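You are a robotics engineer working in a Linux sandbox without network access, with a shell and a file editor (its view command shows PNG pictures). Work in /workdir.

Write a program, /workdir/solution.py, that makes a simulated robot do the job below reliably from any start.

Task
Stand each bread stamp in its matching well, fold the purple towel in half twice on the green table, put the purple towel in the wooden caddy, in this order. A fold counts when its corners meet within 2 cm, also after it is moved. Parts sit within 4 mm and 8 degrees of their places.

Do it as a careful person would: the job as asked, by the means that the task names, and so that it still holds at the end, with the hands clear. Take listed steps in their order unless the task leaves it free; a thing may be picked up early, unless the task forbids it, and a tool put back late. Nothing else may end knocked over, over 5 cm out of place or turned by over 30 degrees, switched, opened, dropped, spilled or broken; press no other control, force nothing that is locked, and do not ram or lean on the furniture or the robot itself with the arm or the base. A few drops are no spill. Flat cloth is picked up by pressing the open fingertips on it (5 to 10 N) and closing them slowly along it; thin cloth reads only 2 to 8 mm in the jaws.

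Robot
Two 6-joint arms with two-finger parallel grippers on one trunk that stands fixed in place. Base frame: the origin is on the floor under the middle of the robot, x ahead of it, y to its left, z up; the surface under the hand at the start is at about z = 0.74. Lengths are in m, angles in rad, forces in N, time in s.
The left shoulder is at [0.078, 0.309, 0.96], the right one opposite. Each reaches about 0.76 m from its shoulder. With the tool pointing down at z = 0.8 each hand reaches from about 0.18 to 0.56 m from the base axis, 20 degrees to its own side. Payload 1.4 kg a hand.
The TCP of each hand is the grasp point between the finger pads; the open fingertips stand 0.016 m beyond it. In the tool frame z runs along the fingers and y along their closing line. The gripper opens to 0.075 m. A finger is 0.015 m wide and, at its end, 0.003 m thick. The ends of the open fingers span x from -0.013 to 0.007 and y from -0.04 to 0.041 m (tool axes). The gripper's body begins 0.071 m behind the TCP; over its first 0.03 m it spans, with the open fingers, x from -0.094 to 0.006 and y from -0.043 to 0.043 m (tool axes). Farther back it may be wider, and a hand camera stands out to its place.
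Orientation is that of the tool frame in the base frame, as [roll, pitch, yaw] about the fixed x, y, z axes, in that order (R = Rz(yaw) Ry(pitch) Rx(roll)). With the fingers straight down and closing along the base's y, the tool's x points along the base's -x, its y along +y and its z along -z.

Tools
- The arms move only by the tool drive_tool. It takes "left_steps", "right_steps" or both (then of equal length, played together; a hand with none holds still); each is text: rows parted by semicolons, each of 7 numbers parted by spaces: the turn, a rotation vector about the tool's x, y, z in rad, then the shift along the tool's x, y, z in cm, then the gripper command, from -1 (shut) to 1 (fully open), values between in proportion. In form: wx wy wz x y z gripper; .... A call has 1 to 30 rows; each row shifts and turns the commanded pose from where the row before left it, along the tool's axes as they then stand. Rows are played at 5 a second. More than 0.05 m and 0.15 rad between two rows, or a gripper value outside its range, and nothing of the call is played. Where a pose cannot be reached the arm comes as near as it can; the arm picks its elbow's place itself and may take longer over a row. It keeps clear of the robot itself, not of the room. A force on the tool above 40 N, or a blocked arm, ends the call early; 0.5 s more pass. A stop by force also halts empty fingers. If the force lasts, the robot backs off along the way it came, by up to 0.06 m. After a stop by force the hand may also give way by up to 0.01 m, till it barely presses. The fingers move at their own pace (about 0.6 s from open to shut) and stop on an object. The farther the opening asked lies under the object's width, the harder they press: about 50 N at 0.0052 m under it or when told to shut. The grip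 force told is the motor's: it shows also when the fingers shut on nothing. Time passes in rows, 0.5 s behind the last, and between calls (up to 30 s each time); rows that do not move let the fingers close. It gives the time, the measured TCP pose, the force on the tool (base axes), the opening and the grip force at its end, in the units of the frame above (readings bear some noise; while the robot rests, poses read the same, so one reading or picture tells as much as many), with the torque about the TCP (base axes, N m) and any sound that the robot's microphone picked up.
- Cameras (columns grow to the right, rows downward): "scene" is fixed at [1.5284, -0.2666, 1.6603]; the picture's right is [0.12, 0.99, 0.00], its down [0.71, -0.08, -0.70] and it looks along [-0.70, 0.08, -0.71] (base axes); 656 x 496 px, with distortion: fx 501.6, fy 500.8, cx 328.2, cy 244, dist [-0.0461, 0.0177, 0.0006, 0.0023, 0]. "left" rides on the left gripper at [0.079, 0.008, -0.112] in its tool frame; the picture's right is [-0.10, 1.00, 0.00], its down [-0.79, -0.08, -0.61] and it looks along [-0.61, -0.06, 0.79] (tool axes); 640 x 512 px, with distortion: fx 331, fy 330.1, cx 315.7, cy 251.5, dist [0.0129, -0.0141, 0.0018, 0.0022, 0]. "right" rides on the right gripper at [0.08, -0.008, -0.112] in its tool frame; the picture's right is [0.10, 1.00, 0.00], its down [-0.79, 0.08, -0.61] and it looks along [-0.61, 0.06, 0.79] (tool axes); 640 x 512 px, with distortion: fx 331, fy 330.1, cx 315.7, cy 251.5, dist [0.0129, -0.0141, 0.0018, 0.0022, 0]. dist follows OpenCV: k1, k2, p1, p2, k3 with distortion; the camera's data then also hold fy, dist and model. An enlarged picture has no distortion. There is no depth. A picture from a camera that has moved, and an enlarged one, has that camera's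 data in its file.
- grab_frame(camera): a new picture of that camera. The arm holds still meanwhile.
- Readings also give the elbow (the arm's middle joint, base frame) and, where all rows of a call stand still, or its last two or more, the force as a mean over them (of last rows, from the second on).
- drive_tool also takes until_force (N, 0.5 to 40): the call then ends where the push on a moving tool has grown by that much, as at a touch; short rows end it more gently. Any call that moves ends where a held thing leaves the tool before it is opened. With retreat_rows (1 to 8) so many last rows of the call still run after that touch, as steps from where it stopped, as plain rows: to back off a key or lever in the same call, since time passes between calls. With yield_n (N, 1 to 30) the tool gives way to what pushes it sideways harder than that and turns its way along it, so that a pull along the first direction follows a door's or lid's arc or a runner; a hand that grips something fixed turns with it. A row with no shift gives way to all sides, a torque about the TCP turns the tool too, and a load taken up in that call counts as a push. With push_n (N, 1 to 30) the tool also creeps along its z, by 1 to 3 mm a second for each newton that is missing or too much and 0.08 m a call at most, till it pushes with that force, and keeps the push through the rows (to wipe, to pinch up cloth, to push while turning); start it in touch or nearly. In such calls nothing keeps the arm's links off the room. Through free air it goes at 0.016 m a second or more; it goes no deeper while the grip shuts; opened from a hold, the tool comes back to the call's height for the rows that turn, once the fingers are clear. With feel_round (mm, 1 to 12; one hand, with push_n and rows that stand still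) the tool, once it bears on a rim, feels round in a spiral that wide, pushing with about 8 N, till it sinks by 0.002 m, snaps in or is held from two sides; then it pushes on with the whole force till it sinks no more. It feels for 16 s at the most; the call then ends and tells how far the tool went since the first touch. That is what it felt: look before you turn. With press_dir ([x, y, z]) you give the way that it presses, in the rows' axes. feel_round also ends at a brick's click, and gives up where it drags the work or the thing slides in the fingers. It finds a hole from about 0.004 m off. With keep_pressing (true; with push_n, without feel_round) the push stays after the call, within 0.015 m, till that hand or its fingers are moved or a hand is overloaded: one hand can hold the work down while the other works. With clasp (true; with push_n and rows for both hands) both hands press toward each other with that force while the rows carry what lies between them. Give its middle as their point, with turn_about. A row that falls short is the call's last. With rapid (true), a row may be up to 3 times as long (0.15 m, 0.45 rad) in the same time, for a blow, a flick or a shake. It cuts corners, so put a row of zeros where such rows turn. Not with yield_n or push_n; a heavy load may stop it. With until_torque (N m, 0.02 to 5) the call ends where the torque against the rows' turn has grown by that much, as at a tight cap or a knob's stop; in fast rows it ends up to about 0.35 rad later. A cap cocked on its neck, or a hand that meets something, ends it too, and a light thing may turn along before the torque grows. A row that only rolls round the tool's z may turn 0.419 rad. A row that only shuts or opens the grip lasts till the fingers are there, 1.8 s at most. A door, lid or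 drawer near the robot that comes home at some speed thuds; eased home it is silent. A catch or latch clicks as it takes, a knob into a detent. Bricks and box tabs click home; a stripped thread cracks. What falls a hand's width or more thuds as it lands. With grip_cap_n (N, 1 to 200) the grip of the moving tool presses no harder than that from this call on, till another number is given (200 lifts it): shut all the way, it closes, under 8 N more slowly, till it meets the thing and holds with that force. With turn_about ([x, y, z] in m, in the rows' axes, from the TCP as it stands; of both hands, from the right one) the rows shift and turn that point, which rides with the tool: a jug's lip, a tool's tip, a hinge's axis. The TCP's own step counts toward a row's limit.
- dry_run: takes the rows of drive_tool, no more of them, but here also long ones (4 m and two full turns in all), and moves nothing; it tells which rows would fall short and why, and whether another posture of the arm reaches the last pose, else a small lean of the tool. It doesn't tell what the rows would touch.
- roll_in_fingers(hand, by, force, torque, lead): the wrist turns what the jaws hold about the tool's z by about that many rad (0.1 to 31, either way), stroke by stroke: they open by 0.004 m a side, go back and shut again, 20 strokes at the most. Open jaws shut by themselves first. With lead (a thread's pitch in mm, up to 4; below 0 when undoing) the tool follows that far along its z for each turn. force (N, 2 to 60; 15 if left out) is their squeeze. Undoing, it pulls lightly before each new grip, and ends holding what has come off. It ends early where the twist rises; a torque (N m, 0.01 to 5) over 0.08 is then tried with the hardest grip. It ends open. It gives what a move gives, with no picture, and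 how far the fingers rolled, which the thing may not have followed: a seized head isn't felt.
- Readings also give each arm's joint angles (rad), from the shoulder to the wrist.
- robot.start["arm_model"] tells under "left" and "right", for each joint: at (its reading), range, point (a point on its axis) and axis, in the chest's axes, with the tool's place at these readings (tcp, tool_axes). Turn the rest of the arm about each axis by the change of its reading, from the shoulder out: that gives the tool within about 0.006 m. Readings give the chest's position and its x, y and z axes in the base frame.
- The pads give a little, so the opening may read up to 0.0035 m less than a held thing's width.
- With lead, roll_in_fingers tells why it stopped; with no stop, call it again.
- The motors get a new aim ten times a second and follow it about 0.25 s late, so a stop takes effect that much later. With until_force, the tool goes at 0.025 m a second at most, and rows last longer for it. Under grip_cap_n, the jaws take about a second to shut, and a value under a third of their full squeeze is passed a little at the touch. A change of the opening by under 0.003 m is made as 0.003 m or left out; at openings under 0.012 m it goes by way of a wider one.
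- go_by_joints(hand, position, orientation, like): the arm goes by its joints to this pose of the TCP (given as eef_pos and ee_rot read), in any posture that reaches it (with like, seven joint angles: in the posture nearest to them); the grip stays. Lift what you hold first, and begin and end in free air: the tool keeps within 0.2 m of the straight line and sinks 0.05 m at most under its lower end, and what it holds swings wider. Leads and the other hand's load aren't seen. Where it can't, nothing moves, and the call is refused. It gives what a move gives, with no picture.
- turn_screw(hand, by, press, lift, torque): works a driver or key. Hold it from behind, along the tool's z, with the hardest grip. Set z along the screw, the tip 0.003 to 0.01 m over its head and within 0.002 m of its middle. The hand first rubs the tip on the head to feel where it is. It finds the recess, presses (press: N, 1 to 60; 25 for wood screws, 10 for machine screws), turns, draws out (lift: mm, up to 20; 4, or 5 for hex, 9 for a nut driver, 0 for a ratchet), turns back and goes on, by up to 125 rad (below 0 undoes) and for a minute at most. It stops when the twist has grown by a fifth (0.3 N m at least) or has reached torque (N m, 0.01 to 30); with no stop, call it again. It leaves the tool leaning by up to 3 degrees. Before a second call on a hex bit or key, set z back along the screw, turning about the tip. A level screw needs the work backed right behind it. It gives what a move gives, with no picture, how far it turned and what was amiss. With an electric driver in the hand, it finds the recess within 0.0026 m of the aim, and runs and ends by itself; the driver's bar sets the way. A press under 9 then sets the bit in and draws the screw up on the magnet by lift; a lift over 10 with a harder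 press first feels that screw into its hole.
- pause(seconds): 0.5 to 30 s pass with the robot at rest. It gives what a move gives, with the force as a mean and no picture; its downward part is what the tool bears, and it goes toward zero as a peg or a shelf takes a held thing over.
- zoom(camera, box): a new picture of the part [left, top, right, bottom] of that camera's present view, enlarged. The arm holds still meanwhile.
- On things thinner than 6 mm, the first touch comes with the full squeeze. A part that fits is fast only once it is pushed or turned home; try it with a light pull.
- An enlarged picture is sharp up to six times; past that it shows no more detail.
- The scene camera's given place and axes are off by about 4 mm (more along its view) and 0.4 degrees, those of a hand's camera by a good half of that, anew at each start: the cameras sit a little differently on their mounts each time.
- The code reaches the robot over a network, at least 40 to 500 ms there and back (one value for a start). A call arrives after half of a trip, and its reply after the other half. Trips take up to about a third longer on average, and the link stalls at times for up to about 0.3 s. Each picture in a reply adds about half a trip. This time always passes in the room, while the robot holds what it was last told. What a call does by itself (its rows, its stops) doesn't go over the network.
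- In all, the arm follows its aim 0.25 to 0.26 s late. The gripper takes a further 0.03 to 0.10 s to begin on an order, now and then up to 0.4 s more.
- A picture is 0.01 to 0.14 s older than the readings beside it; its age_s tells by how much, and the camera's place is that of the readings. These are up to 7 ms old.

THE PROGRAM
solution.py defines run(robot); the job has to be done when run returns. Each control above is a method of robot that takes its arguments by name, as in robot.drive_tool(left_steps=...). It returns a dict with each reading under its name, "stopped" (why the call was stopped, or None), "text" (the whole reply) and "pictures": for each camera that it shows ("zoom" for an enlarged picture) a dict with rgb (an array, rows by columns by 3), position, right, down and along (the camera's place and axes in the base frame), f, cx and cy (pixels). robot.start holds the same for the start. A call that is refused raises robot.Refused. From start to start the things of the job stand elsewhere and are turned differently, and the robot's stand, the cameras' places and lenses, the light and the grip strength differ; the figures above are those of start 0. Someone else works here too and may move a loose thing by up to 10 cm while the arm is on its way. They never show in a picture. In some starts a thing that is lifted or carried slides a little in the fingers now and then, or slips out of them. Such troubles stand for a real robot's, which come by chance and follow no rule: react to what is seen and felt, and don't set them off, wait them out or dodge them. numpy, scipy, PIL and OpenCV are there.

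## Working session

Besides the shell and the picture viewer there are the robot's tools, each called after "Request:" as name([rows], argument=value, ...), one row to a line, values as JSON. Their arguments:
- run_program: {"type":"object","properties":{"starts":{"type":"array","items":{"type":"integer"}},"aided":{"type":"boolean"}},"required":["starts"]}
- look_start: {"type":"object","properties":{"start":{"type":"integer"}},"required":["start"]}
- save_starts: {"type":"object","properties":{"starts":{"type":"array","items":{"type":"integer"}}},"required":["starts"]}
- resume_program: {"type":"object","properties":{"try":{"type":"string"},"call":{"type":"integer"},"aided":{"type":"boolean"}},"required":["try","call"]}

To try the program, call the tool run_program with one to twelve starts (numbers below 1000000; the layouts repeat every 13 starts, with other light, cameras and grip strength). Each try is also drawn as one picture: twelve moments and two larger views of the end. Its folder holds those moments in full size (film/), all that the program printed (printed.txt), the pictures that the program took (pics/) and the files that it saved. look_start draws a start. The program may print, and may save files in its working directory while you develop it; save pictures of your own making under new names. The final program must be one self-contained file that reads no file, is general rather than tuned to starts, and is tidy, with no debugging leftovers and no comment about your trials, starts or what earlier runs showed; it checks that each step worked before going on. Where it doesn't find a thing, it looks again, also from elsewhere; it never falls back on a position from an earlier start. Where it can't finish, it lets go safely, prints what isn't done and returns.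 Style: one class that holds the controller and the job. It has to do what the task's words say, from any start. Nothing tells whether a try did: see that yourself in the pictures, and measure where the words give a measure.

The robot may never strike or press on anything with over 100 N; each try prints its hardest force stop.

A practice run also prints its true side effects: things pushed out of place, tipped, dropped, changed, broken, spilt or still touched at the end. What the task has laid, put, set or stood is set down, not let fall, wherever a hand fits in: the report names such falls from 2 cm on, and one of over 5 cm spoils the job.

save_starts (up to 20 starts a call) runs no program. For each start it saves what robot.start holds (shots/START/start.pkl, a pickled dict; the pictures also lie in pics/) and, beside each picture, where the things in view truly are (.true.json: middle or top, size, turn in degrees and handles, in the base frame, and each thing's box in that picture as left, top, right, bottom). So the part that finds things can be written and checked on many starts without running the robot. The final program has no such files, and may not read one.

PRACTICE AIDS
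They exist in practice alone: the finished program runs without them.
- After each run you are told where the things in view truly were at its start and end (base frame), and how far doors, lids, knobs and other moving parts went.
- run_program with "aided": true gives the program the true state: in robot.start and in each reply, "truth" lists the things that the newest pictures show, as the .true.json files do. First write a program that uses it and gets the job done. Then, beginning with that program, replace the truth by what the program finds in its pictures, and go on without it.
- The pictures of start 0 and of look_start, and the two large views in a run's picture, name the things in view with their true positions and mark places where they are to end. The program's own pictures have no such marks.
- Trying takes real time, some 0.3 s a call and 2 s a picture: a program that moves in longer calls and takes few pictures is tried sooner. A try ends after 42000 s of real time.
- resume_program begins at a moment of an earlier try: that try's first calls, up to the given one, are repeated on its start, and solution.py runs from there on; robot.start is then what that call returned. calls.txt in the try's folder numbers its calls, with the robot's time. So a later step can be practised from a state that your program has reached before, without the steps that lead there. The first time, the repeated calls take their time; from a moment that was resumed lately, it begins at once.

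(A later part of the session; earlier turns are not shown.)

```bash
cd /workdir; cat src/c_a_stamps.py src/c_b_stamps.py
```

```text
    # ---- planning the moves of the stamps

    def bodies(self, without=None):
        return [self.caddy, self.board] + [stamp for kind, stamp in self.stamps.items() if kind != without]

    def well(self, kind):
        return placed(self.caddy, WELLS[kind])

    def in_well(self, stamp):
        miss = stamp.t - self.well(stamp.kind)
        return np.hypot(*miss[:2]) < 0.008 and abs(miss[2]) < 0.008 and stamp.R[2, 2] > 0.985

    def pose_costs(self, positions, axes, opening, bodies):
        """How tight, in reach and in space, these poses of the left hand are, along with the ways to and from them."""
        shifts = 0 * Z, 0.03 * Z, 0.03 * backing(axes), HOVER * backing(axes)
        room, gap = np.min([self.room(LEFT, positions + shift, axes) for shift in shifts], 0), np.full(len(axes), 0.02)
        for shift in shifts:
            open_ = (room > 0.03) & (gap > 0.003)
            gap[open_] = np.minimum(gap[open_], hand_gaps((positions + shift)[open_], axes[open_], opening, bodies))
        return np.where((room > 0.03) & (gap > 0.003), 4 * (0.25 - room).clip(0) + 150 * (0.011 - gap).clip(0), np.inf)

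    def grasps(self, stamp):
        """The ways to take a stamp, cheapest first: of each sort, tilt and side the best. A firm one suits to stand it up."""
        way, stands = stamp.R[:, 2], stamp.R[2, 2] > 0.7
        angles = np.array(list(product(np.radians(np.arange(-35, 65, 3)), np.arange(36) * np.pi / 18)))
        level_axes = np.array([tool_axes(heading(way) + azimuth, tilt) for tilt, azimuth in angles])
        sorts = [(0, 0.066, 0, 0, 0.048, True)]  # cost, place along the stamp and along the fingers, roll about the stamp, opening, firm
        if not stands:
            wide = min(FULL_OPENING, 2 * HEAD_RADIUS[stamp.kind] + 0.02)
            sorts += [(0.3, 0.052, 0, 0, 0.048, True), (0.3, 0.066, 0, 0, 0.07, False), (1, 0.018, 0, 0, wide, False)]
            sorts += [(cost, along, 0.007, roll, wide, False) for cost, along in ((2, 0.018), (4, 0.011)) for roll in (0, 0.4, -0.4)]
        floor, found = stamp.t[2] + lowest_point(stamp.kind, way), []
        for cost, along, depth, roll, opening, firm in sorts:
            axes = (axes_along(way) if stands else turn(roll * way)) @ level_axes
            positions, skew = placed(stamp, along * Z) - axes @ [-0.003 + 0.7 * depth, 0, depth], abs(np.arcsin(axes[:, :, 1] @ way))
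            lowest = floor + 0.002 - 0.016 * axes[:, 2, 2] + abs(axes[:, 2, :2]) @ [0.008, opening / 2]
            positions[:, 2] = np.maximum(positions[:, 2], lowest)
            some = np.flatnonzero(skew < (0.01 if firm else 0.9 if along > 0.03 else 0.4))
            slant = np.arccos(-axes[some, :, 2] @ way) if firm and not stands else angles[some, 0]
            costs = cost + 2 * skew[some] + 0.8 * abs(slant - 0.35) + self.pose_costs(positions[some], axes[some], opening, self.bodies())
            groups = angles[some, 0] + 10 * (not stands) * (np.cos(angles[some, 1]) > 0)
            for group in set(groups[costs < np.inf]):
                best = np.where(groups == group, costs, np.inf).argmin()
                found.append(Record(cost=costs[best], step=Step(positions[some[best]], axes[some[best]], opening), firm=firm, along=along))
        return sorted(found, key=lambda grasp: grasp.cost)

    def placings(self, stamp, step, goals, upright):
        """The cheapest ways to set a stamp, held as by this step, on one of the goals: standing, or else lying."""
        way = stamp.R[:, 2]
        wanted = Z if upright else resting_way(stamp.kind, heading(way))
        spins = np.array([turn(angle * Z) for angle in np.arange(-18, 18) * np.pi / 18] * len(goals))
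        turns, goals = spins @ axes_along(wanted) @ axes_along(way).T, np.repeat(goals, 36, 0)
        origins = goals - 0.046 * turns @ way * [1, 1, 0] - lowest_point(stamp.kind, wanted) * Z
        positions, axes = origins + turns @ (step.position - stamp.t), turns @ step.axes
        costs = self.pose_costs(positions, axes, step.opening, self.bodies(stamp.kind))
        costs += 0.15 * abs(self.joints(LEFT, positions, axes) - self.joints(LEFT, *step[:2])).max(1)
        if not upright:  # lying across the way from the shoulder, and not far from it, a stamp is easily stood up
            out = goals - flat(shoulder(LEFT))
            costs += 10 * abs(np.linalg.norm(out, axis=1) - 0.42) + abs((unit(out) * (turns @ way)).sum(1))
        return [Record(cost=costs[i], step=Step(positions[i], axes[i], 0.0), goal=goals[i], stamp=stamp_body(stamp.kind, turns[i] @ stamp.R, origins[i]))
                for i in np.argsort(costs)[:6] if costs[i] < np.inf]

    def free_spots(self, kind):
        """Places on the table, left of the caddy, with room for a stamp and the hand."""
        spots = table_grid(self.table_corner + [0.22, TABLE_LENGTH - 0.25, 0], (0.15, 0.18), 0.03, 0).reshape(-1, 3)
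        rings = spots[:, None] + np.array([reach * level(angle) + height * Z for reach in (0, 0.025, 0.05) for angle in range(6) for height in (0.008, 0.02)])
        spots = spots[gaps(rings, self.bodies(kind)).min(1) > 0.006]
        return spots[np.argsort(abs(np.linalg.norm(spots - flat(shoulder(LEFT)), axis=1) - 0.42))[:12]]

    def standing_move(self, stamp, goals):
        """The cheapest move that stands a stamp on one of the goals, or None."""
        best = None
        for grasp in self.grasps(stamp):
            if grasp.firm and (best is None or grasp.cost < best.cost):
                for placing in self.placings(stamp, grasp.step, goals, True)[:1]:
                    if best is None or grasp.cost + placing.cost < best.cost:
                        best = Record(cost=grasp.cost + placing.cost, stamp=stamp, grasp=grasp, goals=placing.goal[None], upright=True)
        return best

    def fetching_move(self, stamp, spots):
        """The move that lays a stamp where it can best be stood up, or None."""
        choices = [(grasp.cost + placing.cost, grasp, placing) for grasp in self.grasps(stamp)[:8]
                   for placing in self.placings(stamp, grasp.step, spots, False)[:1]]
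        for cost, grasp, placing in sorted(choices, key=lambda choice: choice[0]):
            return Record(cost=cost, stamp=stamp, grasp=grasp, goals=spots, upright=False)
        return None

    def move_for(self, stamp, stage):
        """A stamp's move into its well (stage 0), to stand on the table (1) or to lie within easy reach (2)."""
        goals = self.free_spots(stamp.kind) if stage else self.well(stamp.kind)[None]
        move = len(goals) and (self.fetching_move if stage == 2 else self.standing_move)(stamp, goals)
        if move:
            move.cost += 2 * stage - 0.15 * stamp.kind
        return move

    def next_move(self, stamps):
        """The best move among these stamps; the far wells come first, as nearer stamps would hide them."""
        moves = []
        for stage in range(3):
            if min([move.cost for move in moves], default=np.inf) > 2 * stage:
                moves += filter(None, [self.move_for(stamp, stage) for stamp in stamps if stage < 2 or stamp.R[2, 2] <= 0.7])
        if not moves:
            raise Trouble("there is no way to take the " + " or the ".join(STAMP_NAMES[stamp.kind] for stamp in stamps) + " stamp")
        return min(moves, key=lambda move: move.cost)

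    # ---- handling the stamps

    def follow_caddy(self, scene):
        """Follows the caddy, and the stamps in it, to where a view from the scene camera shows it; returns how far that is."""
        old, moved, seated = self.caddy, Record(**vars(self.caddy)), self.seated()
        shift, score = best_shift(scene, moved, 60, seated)
        if score > 1.2 * best_shift(scene, moved, 2, seated)[1]:
            moved.t = on_level(scene, project(scene, moved.t) + shift, TABLE_Z)
        fit = align_flat([scene], moved, others=seated)
        self.note(caddy_share=fit.share, moved=moved.t - self.caddy.t, shift=shift, score=score)
        if fit.share < 0.35:
            self.find_caddy()
        elif np.linalg.norm(moved.t - old.t) > 0.002:
            self.caddy = moved
        self.stamps.update({stamp.kind: self.in_its_well(stamp.kind) for stamp in seated})
        return np.linalg.norm(self.caddy.t - old.t)

    def in_its_well(self, kind):
        return stamp_body(kind, np.eye(3), self.well(kind))

    def seated(self):
        return [stamp for stamp in self.stamps.values() if self.in_well(stamp)]

    def survey(self):
        """Finds the caddy, the board and every stamp, looking from more sides while one is missing."""
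        middle, seated = placed(self.caddy, np.array([0.04, 0.17, 0.03])), [stamp.kind for stamp in self.seated()]
        views = [self.scene_view(middle, 0.78)]
        self.follow_caddy(views[0])
        self.stamps, self.board = {}, board_body(*find_rectangle(views[0], (BOARD, WHITE, WOOD), (0.16, 0.04), TABLE_Z + 0.01, [self.caddy]))
        align_flat(views, self.board, others=[self.caddy])

        def on_table(points):
            return (points[:, 0] > self.table_corner[0] - 0.02) & (abs(points - middle) < [0.38, 0.4, 1]).all(1)

        def beside_caddy(points):
            return on_table(points) & ~covers(self.caddy, points)

        for point, swerve, allowed in ((self.board.t - 0.04 * Y, 1.2, beside_caddy), (self.well(WHITE), 1.2, on_table), (middle, -0.6, on_table)):
            views.append(self.look_at(LEFT, flat(point) + 0.03 * Z, 0.36, 0.4, swerve=swerve))
            self.fix_view(views[-1], [self.in_its_well(kind) for kind in seated])
            for kind in (RED, BLUE, GREEN, WHITE, YELLOW):
                if kind not in self.stamps:
                    at_home = self.in_its_well(kind)
                    score = score_stamp(views, at_home, self.bodies(), (3, 2)) + 0.1 * (kind in seated)
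                    stamp = find_stamp(views, kind, self.bodies(), allowed)
                    self.note(kind=kind, score=stamp.score, seated=score, off=at_home.t - self.well(kind))
                    if score > max(0.12, 0.5 * stamp.score) and self.in_well(at_home):
                        self.stamps[kind] = self.in_its_well(kind)
                    elif stamp.score > 0.3:
                        let_rest(views, stamp, self.bodies())
                        self.stamps[kind] = stamp
            if len(self.stamps) == len(WELLS):
                break

    def fix_view(self, view, others=()):
        """Corrects the camera of a hand's picture by the caddy; returns whether that is seen well enough."""
        axes, origin = view.R, view.t
        fit = align_camera(view, self.caddy, 12, (0.015, 0.003), others)
        self.note(caddy=fit.share, count=fit.count, values=fit.values)
        if fit.share < 0.5 or fit.count < 100:
            view.R, view.t = axes, origin
        return view.t is not origin

    def go(self, *steps, pace=0.035):
        self.lead({LEFT: steps}, pace)

    def settle(self, step, back, within):
        """Brings the tool to a step from a little way back, till it truly rests there.

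        The soft joints stop short by their friction, but alike each time that they come the same way.
        """
        for tries in range(4):
            self.go(step._replace(position=step.position + back, rows=2), step, pace=0.015)
            (position, axes), goal = self.pose(LEFT), self.goal[LEFT]
            miss = (position - goal.position) * [1, 1, 0.4]
            if tries == 3 or np.linalg.norm(miss) + 0.05 * np.linalg.norm(turn_between(axes, goal.axes)) < within:
                return
            self.trim[LEFT] = self.trim[LEFT] + (0.9 - 0.15 * tries) * (self.joints(LEFT, *goal[:2]) - self.joints(LEFT, position, axes)).clip(-0.04, 0.04)

    def raised(self, step, rise, hand=LEFT):
        """The step moved up, and toward the shoulder as far as the arm's reach asks for."""
        inward = unit(flat(shoulder(hand)) - flat(step.position))
        positions = step.position + rise * (Z + np.arange(0, 2, 0.1)[:, None] * inward)
        return step._replace(position=positions[(self.room(hand, positions, step.axes) > 0.02).argmax()])

    def travel(self, hand, end):
        """Leads a hand, with the stamp that it may hold, to a step by the lowest way that keeps clear."""
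        self.trim[hand], start = np.zeros(6), self.goal[hand]
        end = end._replace(opening=start.opening if end.opening is None else end.opening, push=0.0)
        bodies, routes = self.bodies(self.held and self.held.kind), []
        for top in min(start.position[2], end.position[2]) + np.arange(0.01, 0.2, 0.02):
            up, down = (self.raised(step, max(0, top - step.position[2]), hand) for step in (start, end))
            corners = [start, up, *self.sweep(hand, up, down), end]
            poses = [between(*pair, part) for pair in zip(corners, corners[1:]) for part in np.linspace(0, 1, 7)[1:]]
            positions, axes = np.array([pose.position for pose in poses]), np.array([pose.axes for pose in poses])
            gap = hand_gaps(positions, axes, end.opening if self.held is None else self.width(hand), bodies)
            if self.held:
                gap = np.minimum(gap, gaps(positions[:, None] + stamp_points(self.held) @ axes.transpose(0, 2, 1), bodies).min(1))
            away = np.minimum(*(np.linalg.norm(positions - step.position, axis=1) for step in (start, end)))
            lack = (np.minimum(0.014, 0.3 * away) - gap).max() + 10 * max(0, -self.room(hand, positions, axes).min())
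            routes.append((max(lack, 0) + 0.001 * top, corners))
            if lack <= 0:
                break
        self.note(routes=len(routes), lack=lack)
        self.lead({hand: min(routes, key=lambda route: route[0])[1][1:]}, 0.028 if self.held else 0.04)

    def see_held(self, view):
        """Notes how the stamp sits in the hand, from a picture; returns it as it hangs in the room."""
        pose, others, fits = self.pose(LEFT), self.bodies(self.held.kind), []
        for swing, slide in product((0, 0.2, -0.2, 0.45, -0.45), (0, 0.008, -0.008, 0.017)):
            stamp = carried(self.held, HAND, (pose[0], pose[1] @ turn(swing * Y)))
            stamp.t = stamp.t - slide * stamp.R[:, 2]
            fit = align_stamp([view], stamp, others, (10, 5, 3, 2), 0.002, 0.1)
            fits.append((fit.share * (fit.count > 25) - 0.1 * abs(swing) - 3 * abs(slide), stamp))
            if fits[0][0] > 0.4:
                break
        share, stamp = max(fits, key=lambda fit: fit[0])
        self.note(held=share, first=fits[0][0], count=fit.count)
        if share < 0.2 or self.width(LEFT) < 0.012:
            raise Trouble(f"the {STAMP_NAMES[stamp.kind]} stamp is not seen in the hand")
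        self.held = carried(stamp, pose, HAND)
        return stamp

    def take(self, stamp, grasp):
        """Looks at a stamp from close by, grips it where it is now and lifts it."""
        step, others = grasp.step, self.bodies(stamp.kind)
        self.travel(LEFT, step._replace(position=step.position + HOVER * backing(step.axes)))
        view, seen = self.hand_view(LEFT), stamp_body(stamp.kind, stamp.R, stamp.t)
        seen.t = seen.t + view.R[:, :2] @ best_shift(view, seen, 20, others)[0] / view.K[0, 0] * np.linalg.norm(seen.t - view.t)
        fit = align_stamp([view], seen, others, (6, 4, 2), 0.002, [0.01, 0.01, 0.05])
        self.note(seen=fit.share, count=fit.count, shift=seen.t - stamp.t, way=seen.R[:, 2])
        if fit.share < 0.35 or seen.R[:, 2] @ stamp.R[:, 2] < 0.97:
            raise Trouble(f"the {STAMP_NAMES[stamp.kind]} stamp is not where it was")
        self.stamps[stamp.kind] = seen
        spin = turn(np.cross(stamp.R[:, 2], seen.R[:, 2]))
        position, axes = seen.t + spin @ (step.position - stamp.t), spin @ step.axes
        self.settle(Step(position + 0.012 * backing(axes), axes), 0.03 * backing(axes), 0.003)
        self.go(Step(position - 0.002 * Z))
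        self.held = carried(seen, self.pose(LEFT), HAND)
        self.held.t[1] -= placed(self.held, grasp.along * Z)[1]
        self.go(Step(opening=0.0), Step(rows=1))
        if self.width(LEFT) < 0.012:
            self.held = None
            raise Trouble(f"the fingers missed the {STAMP_NAMES[stamp.kind]} stamp")
        self.trim[LEFT] = np.zeros(6)
        self.go(self.raised(self.goal[LEFT], 0.035), pace=0.018)

    def put(self, goals, upright, opening):
        """Carries the stamp over one of the goals, aims it there by the hand's picture and sets it down."""
        stamp = self.see_held(self.hand_view(LEFT)) if upright else carried(self.held, HAND, self.pose(LEFT))
        placings = self.placings(stamp, Step(*self.pose(LEFT), opening), goals, upright)
        if not placings:
            raise Trouble(f"the {STAMP_NAMES[stamp.kind]} stamp sits badly in the hand")
        step, goal, into_well = placings[0].step, placings[0].goal, covers(self.caddy, placings[0].goal)
        rise = 0.023 if into_well else 0.008
        self.travel(LEFT, self.raised(step, rise + 0.012))
        for _ in range(5):
            position, axes = self.pose(LEFT)
            if upright:
                view, up = self.hand_view(LEFT), Z
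                stamp = self.see_held(view)
                if into_well:
                    goal, up = self.see_well(view, stamp)
                spin = turn(np.cross(stamp.R[:, 2], up))
                step = Step(goal + spin @ (position - stamp.t), spin @ axes)
                self.note(fix=step.position + rise * Z - position, spin=turn_between(axes, step.axes))
            self.settle(step._replace(position=step.position + rise * Z), 0.02 * Z, 0.0013 if into_well else 0.004)
            if np.linalg.norm(turn_between(axes, step.axes)) < 0.12:
                self.go(Step(step.position + 0.004 * Z), Step(step.position - 0.004 * Z), pace=0.008)
                self.note(over=self.pose(LEFT)[0] - step.position)
                if self.pose(LEFT)[0][2] < step.position[2] + 0.007:
                    return self.release(opening)
                self.go(self.raised(step, rise + 0.015))
        raise Trouble(f"the {STAMP_NAMES[stamp.kind]} stamp does not go down at its place")

    def see_well(self, view, stamp):
        """The bottom of a stamp's well and the way up from it, as seen from the hand that holds the stamp."""
        fixed = Record(**vars(view))
        if not self.fix_view(fixed, [stamp, *self.bodies(stamp.kind)[1:]]):
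            raise Trouble("the caddy is not where it was")
        caddy = carried(self.caddy, (fixed.t, fixed.R), (view.t, view.R))
        return placed(caddy, WELLS[stamp.kind]), caddy.R[:, 2]

    def release(self, opening):
        """Lets go of the stamp, backs off and checks that it stays as it was set."""
        stamp, (position, axes) = carried(self.held, HAND, self.pose(LEFT)), self.goal[LEFT][:2]
        kind, into_well = stamp.kind, np.linalg.norm(stamp.t - self.well(stamp.kind)) < 0.015
        self.stamps[kind], self.held = self.in_its_well(kind) if into_well else stamp, None
        self.go(Step(opening=opening), Step(position + 0.03 * backing(axes)), Step(position + HOVER * backing(axes)), pace=0.018)
        view, stamp, others = self.hand_view(LEFT), Record(**vars(self.stamps[kind])), self.bodies(kind)
        if into_well:
            self.fix_view(view, self.bodies()[1:])
        fit = align_stamp([view], stamp, others, (10, 5, 3, 2), 0.002, 0.05)
        self.note(left=fit.share, count=fit.count, values=fit.values, well=stamp.t - self.well(kind))
        if fit.share < 0.35 or into_well and not self.in_well(stamp):
            raise Trouble(f"the {STAMP_NAMES[kind]} stamp did not stay as it was set")
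        if not into_well:
            let_rest([view], stamp, others)
            self.stamps[kind] = stamp

    def set_stamp_down(self):
        """Puts a stamp that the left hand may still hold on the table, if need be right where it is."""
        for upright in (True, False):
            if self.held and self.width(LEFT) > 0.012:
                with suppress(Trouble):
                    self.put(self.free_spots(self.held.kind), upright, 0.06)
        if self.held and self.width(LEFT) > 0.012:
            height = stamp_points(carried(self.held, HAND, self.pose(LEFT)))[:, 2].min() - TABLE_Z
            with suppress(Trouble):
                self.drive({LEFT: [Step(self.goal[LEFT].position - height * Z)]}, until_force=8)
        self.held = None

    def clear_hand(self, hand):
        """Opens a hand as far as it takes to let go, and lifts it clear."""
        self.trim[hand], step = np.zeros(6), self.goal[hand]
        steps = [Step(opening=max(step.opening, min(FULL_OPENING, self.width(hand) + 0.018)))]
        if step.position[2] < TABLE_Z + 0.12:
            step = self.raised(step._replace(position=step.position - 0.025 * step.axes[:, 2], opening=None, push=0.0), 0.025, hand)
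            steps += [step, self.raised(step, max(0, TABLE_Z + 0.19 - step.position[2]), hand)]
        with suppress(Trouble):
            self.drive({hand: steps}, 0.025)

    def stand_stamps(self):
        """Brings every stamp into its well, and looks at all of them again after a mishap and at the end."""
        for _ in range(4):
            try:
                self.survey()
                if len(self.seated()) == len(WELLS):
                    return self.park(LEFT)
                for _ in range(12):
                    waiting = [stamp for stamp in self.stamps.values() if not self.in_well(stamp)]
                    if waiting:
                        move = self.next_move(waiting)
                        self.take(move.stamp, move.grasp)
                        self.put(move.goals, move.upright, move.grasp.step.opening)
            except Trouble as trouble:
                print(f"Looking again: {trouble}.")
            self.set_stamp_down()
            self.clear_hand(LEFT)
        raise Trouble("not every stamp stands in its well")
```

```bash
cd /workdir; cat src/c_towel.py
```

```text
    # ---- handling cloth

    def tip(self, hand):
        return fingertips(*self.pose(hand))

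    def leaning(self, hand, point, axes, way, *rest, **named):
        """The step to a point with the fingers leaned toward a way as little as the arm's reach allows."""
        for lean in np.arange(0, 1.2, 0.02):
            step = tips_at(point, turn(lean * np.cross(way, Z)) @ axes, *rest, **named)
            if self.room(hand, *step[:2]) > 0.06:
                return step
        raise Trouble(f"the {hand} hand can't reach {point.round(2)}")

    def reaching(self, hand, point, axes, *rest, **named):
        return self.leaning(hand, point, axes, unit(flat(point) - flat(shoulder(hand))), *rest, **named)

    def holds_cloth(self, hand):
        return self.goal[hand].opening == 0 and 0.0012 < self.width(hand) < 0.02

    def check_hold(self, *hands):
        if not all(map(self.holds_cloth, hands)):
            raise Trouble("the towel is not in the fingers")

    def pinch(self, hands, spots, axes):
        """Presses the open fingertips on the cloth and closes them along it."""
        aims, misses = dict(spots), dict.fromkeys(hands, 0)

        def at(hand, height, *rest):
            return tips_at(aims[hand] + height * Z, axes[hand], *rest)

        for _ in range(3):
            aims = {hand: aims[hand] - misses[hand] for hand in hands}
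            self.lead({hand: [at(hand, 0.015, 0.04, 0), at(hand, 0.006), at(hand, -0.001, 0.04, 4, 2)] for hand in hands})
            misses = {hand: flat(self.tip(hand)) - spots[hand] for hand in hands}
            self.note(misses=list(misses.values()))
            if max(abs(misses[hand] @ axes[hand][:, 1]) for hand in hands) < 0.0025:
                break
        for _ in range(3):  # cloth that springs up between the jaws can stop the call
            if not self.drive({hand: [Step(opening=max(0.017, self.width(hand)), push=7), at(hand, -0.001, 0.017, 7, 6)] for hand in hands}):
                break
        self.drive({hand: [at(hand, -0.001, 0.0, 7), Step(rows=3)] for hand in hands}, grip_cap_n=40)
        self.note(w=[self.width(hand) for hand in hands], grip=[self.reading[hand + '_grip_force'] for hand in hands])
        for _ in range(3):
            weak = [hand for hand in hands if self.reading[hand + "_grip_force"] < 10]
            if weak:
                self.drive({hand: [tips_at(flat(self.tip(hand)), axes[hand], push=0)] for hand in hands})
                self.drive({hand: [Step(opening=self.width(hand) + 0.004), Step(opening=0.0), Step(rows=2)] for hand in weak})
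                self.note(w=[self.width(hand) for hand in hands], grip=[self.reading[hand + '_grip_force'] for hand in hands])

    def slide(self, hand, points, angles, push, jaws=None, opening=FULL_OPENING, exact=None):
        """Presses the open fingertips on cloth and leads it through these points, turned by these angles.

        The jaws may be wanted along a given line, and the length of the slide may be wanted exact along another.
        """
        azimuths = np.arange(0, 2 * np.pi, 0.1) if jaws is None else heading(jaws) + np.array([-1, 1]) * np.pi / 2
        spins, choices = np.array([turn(angle * Z) for angle in angles]), []
        for azimuth, tilt in product(azimuths, np.arange(-0.6, 0.81, 0.1)):
            axes = spins @ tool_axes(azimuth, tilt)
            positions = points - axes @ FINGERTIP
            room, rolls = self.room(hand, positions + 0.03 * Z, axes).min(), self.joints(hand, positions, axes)[:, 5]
            if room > 0.02 and abs(np.diff(rolls)).max() < 2:
                choices.append((abs(tilt) + 20 * max(0, 0.15 - room) + 0.05 * abs(rolls).max(), positions, axes))
        for _, positions, axes in sorted(choices, key=lambda choice: choice[0]):
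            if hand_gaps(positions + 0.005 * Z, axes, opening, self.bodies()).min() > 0.006:
                break
        else:
            raise Trouble(f"the {hand} hand can't slide the towel there")
        leg = points[-1] - points[-2]
        positions[-1] += leg * min(0.3, 0.009 / (np.linalg.norm(leg) + 1e-9))  # as far as the soft joints trail
        steps = [Step(*pose) for pose in zip(positions, axes)]
        self.note(slide=axes[0][:, 2], jaws=axes[0][:, 1], shift=points[-1] - points[0], angle=angles[-1])
        self.travel(hand, Step(positions[0] + 0.035 * Z, axes[0], opening))
        self.lead({hand: [Step(positions[0] + 0.012 * Z), steps[0]._replace(push=push, rows=3)]}, 0.03)
        end = self.tip(hand) + points[-1] - points[0]
        self.lead({hand: [*steps[1:], Step(rows=1)]}, 0.03)
        for _ in range(0 if exact is None else 4):
            way = exact * np.sign(leg @ exact)
            lack = (end - self.tip(hand)) @ way + 0.002  # the cloth yields before it follows
            self.note(lack=lack)
            if lack < 0.0012:
                break
            self.lead({hand: [Step(self.goal[hand].position + (lack + 0.001) * way, rows=2)]})
        self.lead({hand: [Step(self.pose(hand)[0], push=0, rows=2), Step(self.pose(hand)[0] + 0.04 * Z)]}, 0.03)
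        self.travel(hand, Step(*self.rest_pose(hand), FULL_OPENING))

    # ---- finding the towel

    def find_towel(self):
        """The open towel's middle and the directions of its sides, from its far edge."""
        for width in (0.75, 1.0):
            middle = self.table_corner + [0.2, 0.28, 0]
            view = self.scene_view(middle, width)
            points = towel_points(view, middle)
            if len(points) > 0.55 * TOWEL_WIDTH * TOWEL_LENGTH * 1e6:
                far_left, far_right = corner_of(points, X + Y), corner_of(points, X - Y)
                along = unit(far_left - far_right)
                across = np.cross(along, Z)
                whole = np.linalg.norm(far_left - far_right) > TOWEL_LENGTH - 0.015
                far = (far_left + far_right) / 2 if whole else far_left - TOWEL_LENGTH / 2 * along
                return Record(view=view, middle=far - TOWEL_WIDTH / 2 * across, across=across, along=along, whole=whole)
        raise Trouble("the towel is not seen lying open")

    def find_folded(self, middle, width, way, height=0.003):
        """The rectangle around the folded towel. It is looked for around a point, then all over its side of the table."""
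        for middle, width in ((middle, width), (self.table_corner + [0.2, 0.39, 0], 1.0)):
            view = self.scene_view(middle, width)
            points = towel_points(view, middle, height)
            points = points[points[:, 1] > self.table_corner[1]]
            pixels = project(view, points)
            if len(points) > 0.12 * TOWEL_WIDTH * TOWEL_LENGTH * 1e6 and (pixels > 4).all() and (pixels < np.array(view.image.shape[1::-1]) - 5).all():
                return rectangle_of(points, way)
        raise Trouble("the towel is not seen")

    def find_strip(self):
        """The once folded towel. Its right end may hang over the table's edge, so it is measured from its left end."""
        strip = self.find_folded(self.table_corner + [0.1, 0.29, 0], 0.7, Y)
        if strip.breadth > 0.2 or strip.length < 0.3:
            raise Trouble("the towel does not lie folded once")
        strip.middle, strip.length = strip.middle + (strip.length - STRIP_LENGTH) / 2 * strip.along, STRIP_LENGTH
        return strip

    def find_packet(self, height=0.008):
        """The twice folded towel, whose length points to its loop."""
        packet = self.find_folded(self.packet.middle, 0.5, self.packet.along, height)
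        if packet.breadth > 0.22 or packet.length > 0.3:
            raise Trouble("the towel does not lie folded twice")
        self.packet = packet
        return packet

    # ---- folding

    def drag_towel(self, towel, shift):
        """Slides the open towel by the side that leads."""
        spots = [towel.middle + (TOWEL_LENGTH / 2 - 0.05) * np.sign(shift @ towel.along) * towel.along + part * towel.across
                 for part in np.arange(-0.11, 0.111, 0.01)]
        for spot in sorted(spots, key=lambda spot: -unit(spot - towel.middle) @ shift):
            ends = np.array([spot, spot + shift])
            if ends[:, 0].min() > self.table_corner[0] + 0.035:
                with suppress(Trouble):
                    return self.slide(RIGHT, ends - 0.002 * Z, [0, 0], 5, towel.along, 0.05)
        raise Trouble("the towel can't be slid within reach")

    def middle_grips(self, towel, shift=0):
        """Where and how the hands would take the open towel's long middle line, and how far they have to lean for it."""
        spots = {hand: towel.middle + shift + SIDE[hand] * HALF_SPAN * towel.along for hand in SIDE}
        if min(spot[0] for spot in spots.values()) > self.table_corner[0] + 0.045:
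            with suppress(Trouble):
                axes = {hand: self.leaning(hand, spots[hand] + 0.03 * Z, tool_axes(heading(-towel.along), 0), -towel.along).axes for hand in SIDE}
                return spots, axes, np.arccos(min(-one[2, 2] for one in axes.values()))
        return spots, None, np.pi

    def towel_within_reach(self):
        """Slides the towel till both hands reach its long middle line; returns it with their spots and axes."""
        for _ in range(4):
            towel = self.find_towel()
            spots, axes, lean = self.middle_grips(towel)
            self.note(lean=lean)
            if towel.whole and lean < 0.53:
                return towel, spots, axes
            aside = self.caddy.t[1] - 0.17 - TOWEL_LENGTH / 2 * towel.along[1] - TOWEL_WIDTH / 2 * abs(towel.across[1]) - towel.middle[1]
            shifts = [aside * Y + ahead * X for ahead in np.arange(-0.07, 0.071, 0.01)]
            self.drag_towel(towel, min(shifts, key=lambda shift: max(0.4, self.middle_grips(towel, shift)[2]) + 2 * abs(shift[0])))
        raise Trouble("the towel does not come within reach")

    def fold_lengthwise(self):
        """Lifts the towel by its long middle line, so that the halves hang together, and draws it back onto the table."""
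        towel, spots, axes = self.towel_within_reach()
        self.lead(self.swing({hand: tips_at(spots[hand] + 0.03 * Z, axes[hand], 0.04) for hand in SIDE}))
        for hand in SIDE:
            shift, score = cloth_shift(self.hand_view(hand), towel.view, spots[hand])
            self.note(shift=shift, score=score)
            if score < 0.7 or abs(shift).max() > 0.015:
                raise Trouble("the towel is not where it was")
            spots[hand] = spots[hand] + shift
        for _ in range(3):
            empty = [hand for hand in SIDE if not self.holds_cloth(hand)]
            if empty:
                self.pinch(empty, spots, axes)
                self.lead({hand: [tips_at(spots[hand] + 0.02 * Z, axes[hand], push=0, rows=2)] for hand in empty})
        self.check_hold(*SIDE)
        self.peek(spots)
        edge = flat([self.table_corner[0], self.caddy.t[1] - 0.41])

        def held(hand, ahead, height, *rest, **named):
            straight = turn(-heading(towel.across) * Z) @ axes[hand]
            return self.leaning(hand, edge + [ahead, SIDE[hand] * HALF_SPAN, height], straight, -Y, *rest, **named)

        self.lead({hand: [held(hand, towel.middle[0] - edge[0] - 0.06, 0.13), held(hand, -0.03, 0.17), held(hand, -0.03, 0.05)] for hand in SIDE}, 0.03)
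        self.check_hold(*SIDE)
        self.note(w=[self.width(hand) for hand in SIDE], grip=[self.reading[hand + '_grip_force'] for hand in SIDE])
        self.lead({hand: [held(hand, 0.09, 0.035), held(hand, 0.16, 0.015), held(hand, 0.172, 0.012, 0.024, rows=2),
                          held(hand, 0.19, 0.012, rows=2), held(hand, 0.18, 0.065)] for hand in SIDE}, 0.02)
        self.park(*SIDE)
        self.find_strip()

    def see_hem(self, hand, cloth, rough, inward, inset):
        """Points on the hem that is roughly here, inset from its open side, on that side and on the table's edge, as a hand sees them."""
        edge, open_side = rough - (rough - self.table_corner) @ inward * inward, SIDE[hand] * cloth.across
        point = edge + 0.035 * inward + 0.02 * open_side
        view = self.look_at(hand, point, 0.28, swerve=angle_between(point - shoulder(hand), np.cross(inward, Z)))
        side = border_of(towel_points(view, rough), rough + 0.04 * cloth.along, open_side)
        grip = border_of(towel_points(view, rough, rim=False), side - inset * open_side, -cloth.along)
        found = edge_beside(view, grip - (grip - edge) @ inward * inward, inward)
        self.note(rough=rough, side=side, hem=grip, edge=found)
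        self.table_corner = self.table_corner + (found - edge) @ inward * inward
        if abs((grip - rough) @ cloth.along) > 0.03 or abs((side - rough) @ open_side - cloth.breadth / 2) > 0.03:
            raise Trouble("the towel is not where it was")
        return Record(grip=grip, side=side, edge=found)

    def hem_over_edge(self, hand, find, place, inward, inset):
        """Slides the cloth till its hem juts past the table's edge at this place along it, but not so far as to droop."""
        along = np.cross(inward, Z)
        for slides in range(6):
            cloth = find()
            middle, angle = cloth.middle - cloth.length / 2 * cloth.along, angle_between(cloth.along, inward)
            hem = self.see_hem(hand, cloth, middle, inward, inset) if -0.04 < (middle - self.table_corner) @ inward < 0.11 else None
            grip = hem.grip if hem else middle
            short, aside = (grip - self.table_corner) @ inward + OVERHANG, (middle - self.table_corner) @ along - place
            self.note(length=cloth.length, breadth=cloth.breadth, angle=angle, short=short, aside=aside)
            if hem and abs(angle) < 0.1 and abs(aside) < 0.016 and abs(short) < 0.004 + 0.0005 * slides:
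                return cloth, hem
            spot = middle + (0.125 if short > -0.03 else cloth.length - 0.125) * cloth.along
            goal = grip - short * inward - aside * along + turn(angle * Z) @ (spot - grip)
            self.slide(hand, np.array([spot, goal]), [0, angle], 5, along, 0.06, inward)
        raise Trouble("the towel does not come to the table's edge")

    def scoop(self, hand, edge, inward):
        """Brings one finger up the table's side under the jutting hem and shuts the jaws on all layers; returns the hand's tilt."""
        def lower_tip(out, up, most, opening, **named):
            for lean in np.arange(most, 0, -0.01):
                axes = edge_axes(inward, lean, tilt)
                step = tips_at(edge - out * inward + up * Z + opening / 2 * axes[:, 1], axes, opening, **named)
                if (step.position - axes @ WRIST_TO_TCP)[0] > CHEST_CLEAR:
                    break
            return step

        for tilt in np.arange(0.27, 0.9, 0.02):
            around = [lower_tip(0.026, 0.02, 0.4, 0.072), lower_tip(0.025, -0.02, 0.5, 0.072), lower_tip(0.001, -0.028, 0.7, 0.072)]
            up = [lower_tip(0.001, -0.006, 0.7, 0.045), lower_tip(-0.001, 0.004, 0.7, 0.02), Step(rows=1)]
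            shut = lower_tip(-0.001, 0.004, 0.7, 0.0, rows=3)
            if min(self.room(hand, *step[:2]) for step in (*around, shut)) > 0.06:
                break
        self.travel(hand, around[0])
        self.lead({hand: around[1:]}, 0.02)
        self.show(hand, tag=tilt)
        self.lead({hand: up}, 0.01)
        self.drive({hand: [shut, Step(rows=3)]}, grip_cap_n=40)
        self.raw('RES shut', edge)
        self.check_hold(hand)
        return tilt

    def fold_across(self):
        """Takes the strip's right hem by its faces and lays it on the left one."""
        strip, hem = self.hem_over_edge(RIGHT, self.find_strip, 0.1, Y, 0.072)
        along, across, tilt = strip.along, strip.across, self.scoop(RIGHT, hem.edge, Y)
        start = flat(self.tip(RIGHT))
        bite, aside = (hem.edge - hem.grip) @ along, (start - hem.side) @ across

        def held(point, height, lean, *rest, **named):
            return self.leaning(RIGHT, point + height * Z, edge_axes(Y, lean, tilt), X, *rest, **named)

        self.lead({RIGHT: [held(start + 0.005 * along, 0.03, 0.6), held(start + 0.04 * along, 0.08, 0.3), held(start + 0.12 * along, 0.14, 0)]}, 0.03)
        self.check_hold(RIGHT)
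        tail = strip.middle + strip.length / 2 * along - strip.breadth / 2 * across
        tail = corner_of(towel_points(self.scene_view(tail, 0.4), tail, 0.002, (0.05, 0.05)), along - across)
        end = tail + aside * across - (bite - 0.005) * along
        self.note(bite=bite, aside=aside, tail=tail, end=end, w=self.width(RIGHT))
        self.lead({RIGHT: [held(end - 0.19 * along, 0.145, -0.35), held(end - 0.11 * along, 0.1, -0.55), held(end - 0.04 * along, 0.045, -0.7),
                           held(end - 0.005 * along, 0.028, -0.7), held(end, 0.018, -0.7), Step(rows=1)]}, 0.025)
        self.check_hold(RIGHT)
        self.note(miss=self.tip(RIGHT) - end, w=self.width(RIGHT))
        self.lead({RIGHT: [Step(opening=0.016, rows=3), held(end + 0.032 * along, 0.022, -0.7), held(end + 0.035 * along, 0.1, -0.3)]}, 0.02)
        self.park(RIGHT)
        self.packet = Record(middle=end - 0.1 * along, along=-along)
        self.find_packet()

    # ---- stowing

    def in_compartment(self, x, y, height=0.0):
        return placed(self.caddy, np.array([x, y - 0.036, height]))

    def turn_packet(self):
        """Slides the folded towel to the caddy's side and turns its loop away from the robot."""
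        goal, parts = flat([self.table_corner[0] + 0.145, self.caddy.t[1] - 0.25]), np.linspace(0, 1, 7)
        for _ in range(4):
            packet = self.find_packet()
            angle = angle_between(packet.along, X)
            self.note(length=packet.length, breadth=packet.breadth, miss=packet.middle - goal, angle=angle)
            if abs(angle) < 0.3 and np.linalg.norm(packet.middle - goal) < 0.06:
                return
            points = packet.middle + np.c_[np.minimum(1, 3 * parts), parts, parts] * (goal - packet.middle)
            self.slide(RIGHT, points + 0.003 * Z, parts * (angle + np.clip(0.1 * angle, -0.06, 0.06)), 6)
            self.packet = Record(middle=goal, along=X)
        raise Trouble("the folded towel does not come to the caddy")

    def carry_in(self):
        """Takes the folded towel by its four hems, lifts it till it hangs and lays it in the compartment, loop first.

        It is held near its four loose corners. A swing to the side on the way down spreads out the closed corner, which droops.
        """
        self.turn_packet()
        packet, hem = self.hem_over_edge(LEFT, self.find_packet, self.table_corner[1] - self.caddy.t[1] + 0.25, X, 0.055)
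        self.follow_caddy(self.scene_view(self.caddy.t, 0.62))
        tilt = self.scoop(LEFT, hem.edge, X)
        start = flat(self.tip(LEFT))
        aside = (hem.side - start) @ packet.across - 0.082

        def held(point, lean):
            return self.reaching(LEFT, point, edge_axes(X, lean, tilt))

        def over(x, y, height, lean=0.7):
            return held(self.in_compartment(x, y + aside, height), lean)

        self.go(held(start + [0.015, 0, 0.04], 0.45), held(start + [0.05, 0, 0.13], 0.55), held(start + [0.1, 0, 0.21], 0.6),
                held(start + [0.13, 0, 0.285], 0.6), pace=0.028)
        self.check_hold(LEFT)
        self.go(over(0.113, -0.02, 0.285), Step(rows=2), pace=0.028)
        self.check_hold(LEFT)
        self.raw('RES over', self.in_compartment(0.1, -0.09, 0.12))
        self.go(over(0.113, -0.02, 0.23), over(0.075, 0, 0.19), over(0.023, 0.035, 0.14), over(-0.027, 0.05, 0.095), Step(rows=1), pace=0.02)
        self.raw('RES low', self.in_compartment(0, -0.09, 0.05))
        self.go(over(-0.057, 0.03, 0.06), Step(rows=1), over(-0.075, -0.006, 0.03), Step(rows=1), pace=0.02)
        self.packet = Record(middle=self.in_compartment(0, 0), along=X)
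        self.raw('RES down', self.in_compartment(0, -0.09, 0.05))
        self.go(Step(opening=0.018, rows=3), over(-0.114, -0.003, 0.04), over(-0.126, 0, 0.12, 0.5), pace=0.02)
        self.park(LEFT)

    def stow_towel(self):
        """Brings the folded towel into the caddy and slides it till it lies between the walls."""
        if not covers(self.caddy, self.packet.middle):
            self.carry_in()
        for slides in range(4):
            goal, packet = self.in_compartment(0, 0), self.find_packet(0.016)
            sides = np.array([packet.length * packet.along, packet.breadth * packet.across])
            jut = (abs((packet.middle - goal) @ self.caddy.R) + abs(sides @ self.caddy.R).sum(0) / 2)[:2] - COMPARTMENT
            angle = angle_between(packet.along, self.caddy.R[:, 0])
            self.note(length=packet.length, breadth=packet.breadth, miss=packet.middle - goal, angle=angle, jut=jut)
            if jut.max() < 0.005 + 0.004 * slides:
                return
            if slides < 3:
                self.slide(LEFT, np.array([packet.middle, goal]) + 0.011 * Z, [0, 1.1 * angle], 7)
        raise Trouble("the towel does not lie flat in the caddy")

    # ---- the job

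    def let_go(self):
        """Sets down what the hands hold, opens them and brings them to rest."""
        self.set_stamp_down()
        holding = [hand for hand in SIDE if self.holds_cloth(hand) and self.tip(hand)[2] > TABLE_Z + 0.04]
        with suppress(Trouble):
            if holding:
                self.drive({hand: [Step(self.goal[hand].position + (TABLE_Z + 0.04 - self.tip(hand)[2]) * Z)] for hand in holding}, until_force=15)
        for hand in SIDE:
            self.clear_hand(hand)
        with suppress(Trouble):
            self.park(*SIDE)

    def attempt(self, step):
        """Does a step of the job, beginning anew after a mishap; returns whether it got done."""
        for _ in range(3):
            try:
                step()
                return True
            except (Trouble, self.robot.Refused) as trouble:
                print(f"Stopped: {trouble}.")
                self.let_go()
        return False

    def run(self):
        steps = [("finding the caddy", self.calibrate), ("standing the stamps in their wells", self.stand_stamps),
                 ("the towel's first fold", self.fold_lengthwise), ("the towel's second fold", self.fold_across),
                 ("putting the towel in the caddy", self.stow_towel), ("the last check of the stamps", self.stand_stamps)]
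        while steps and self.attempt(steps[0][1]):
            steps.pop(0)
        print("Not done: " + ", ".join(name for name, _ in steps) + "." if steps else "Done.")
```

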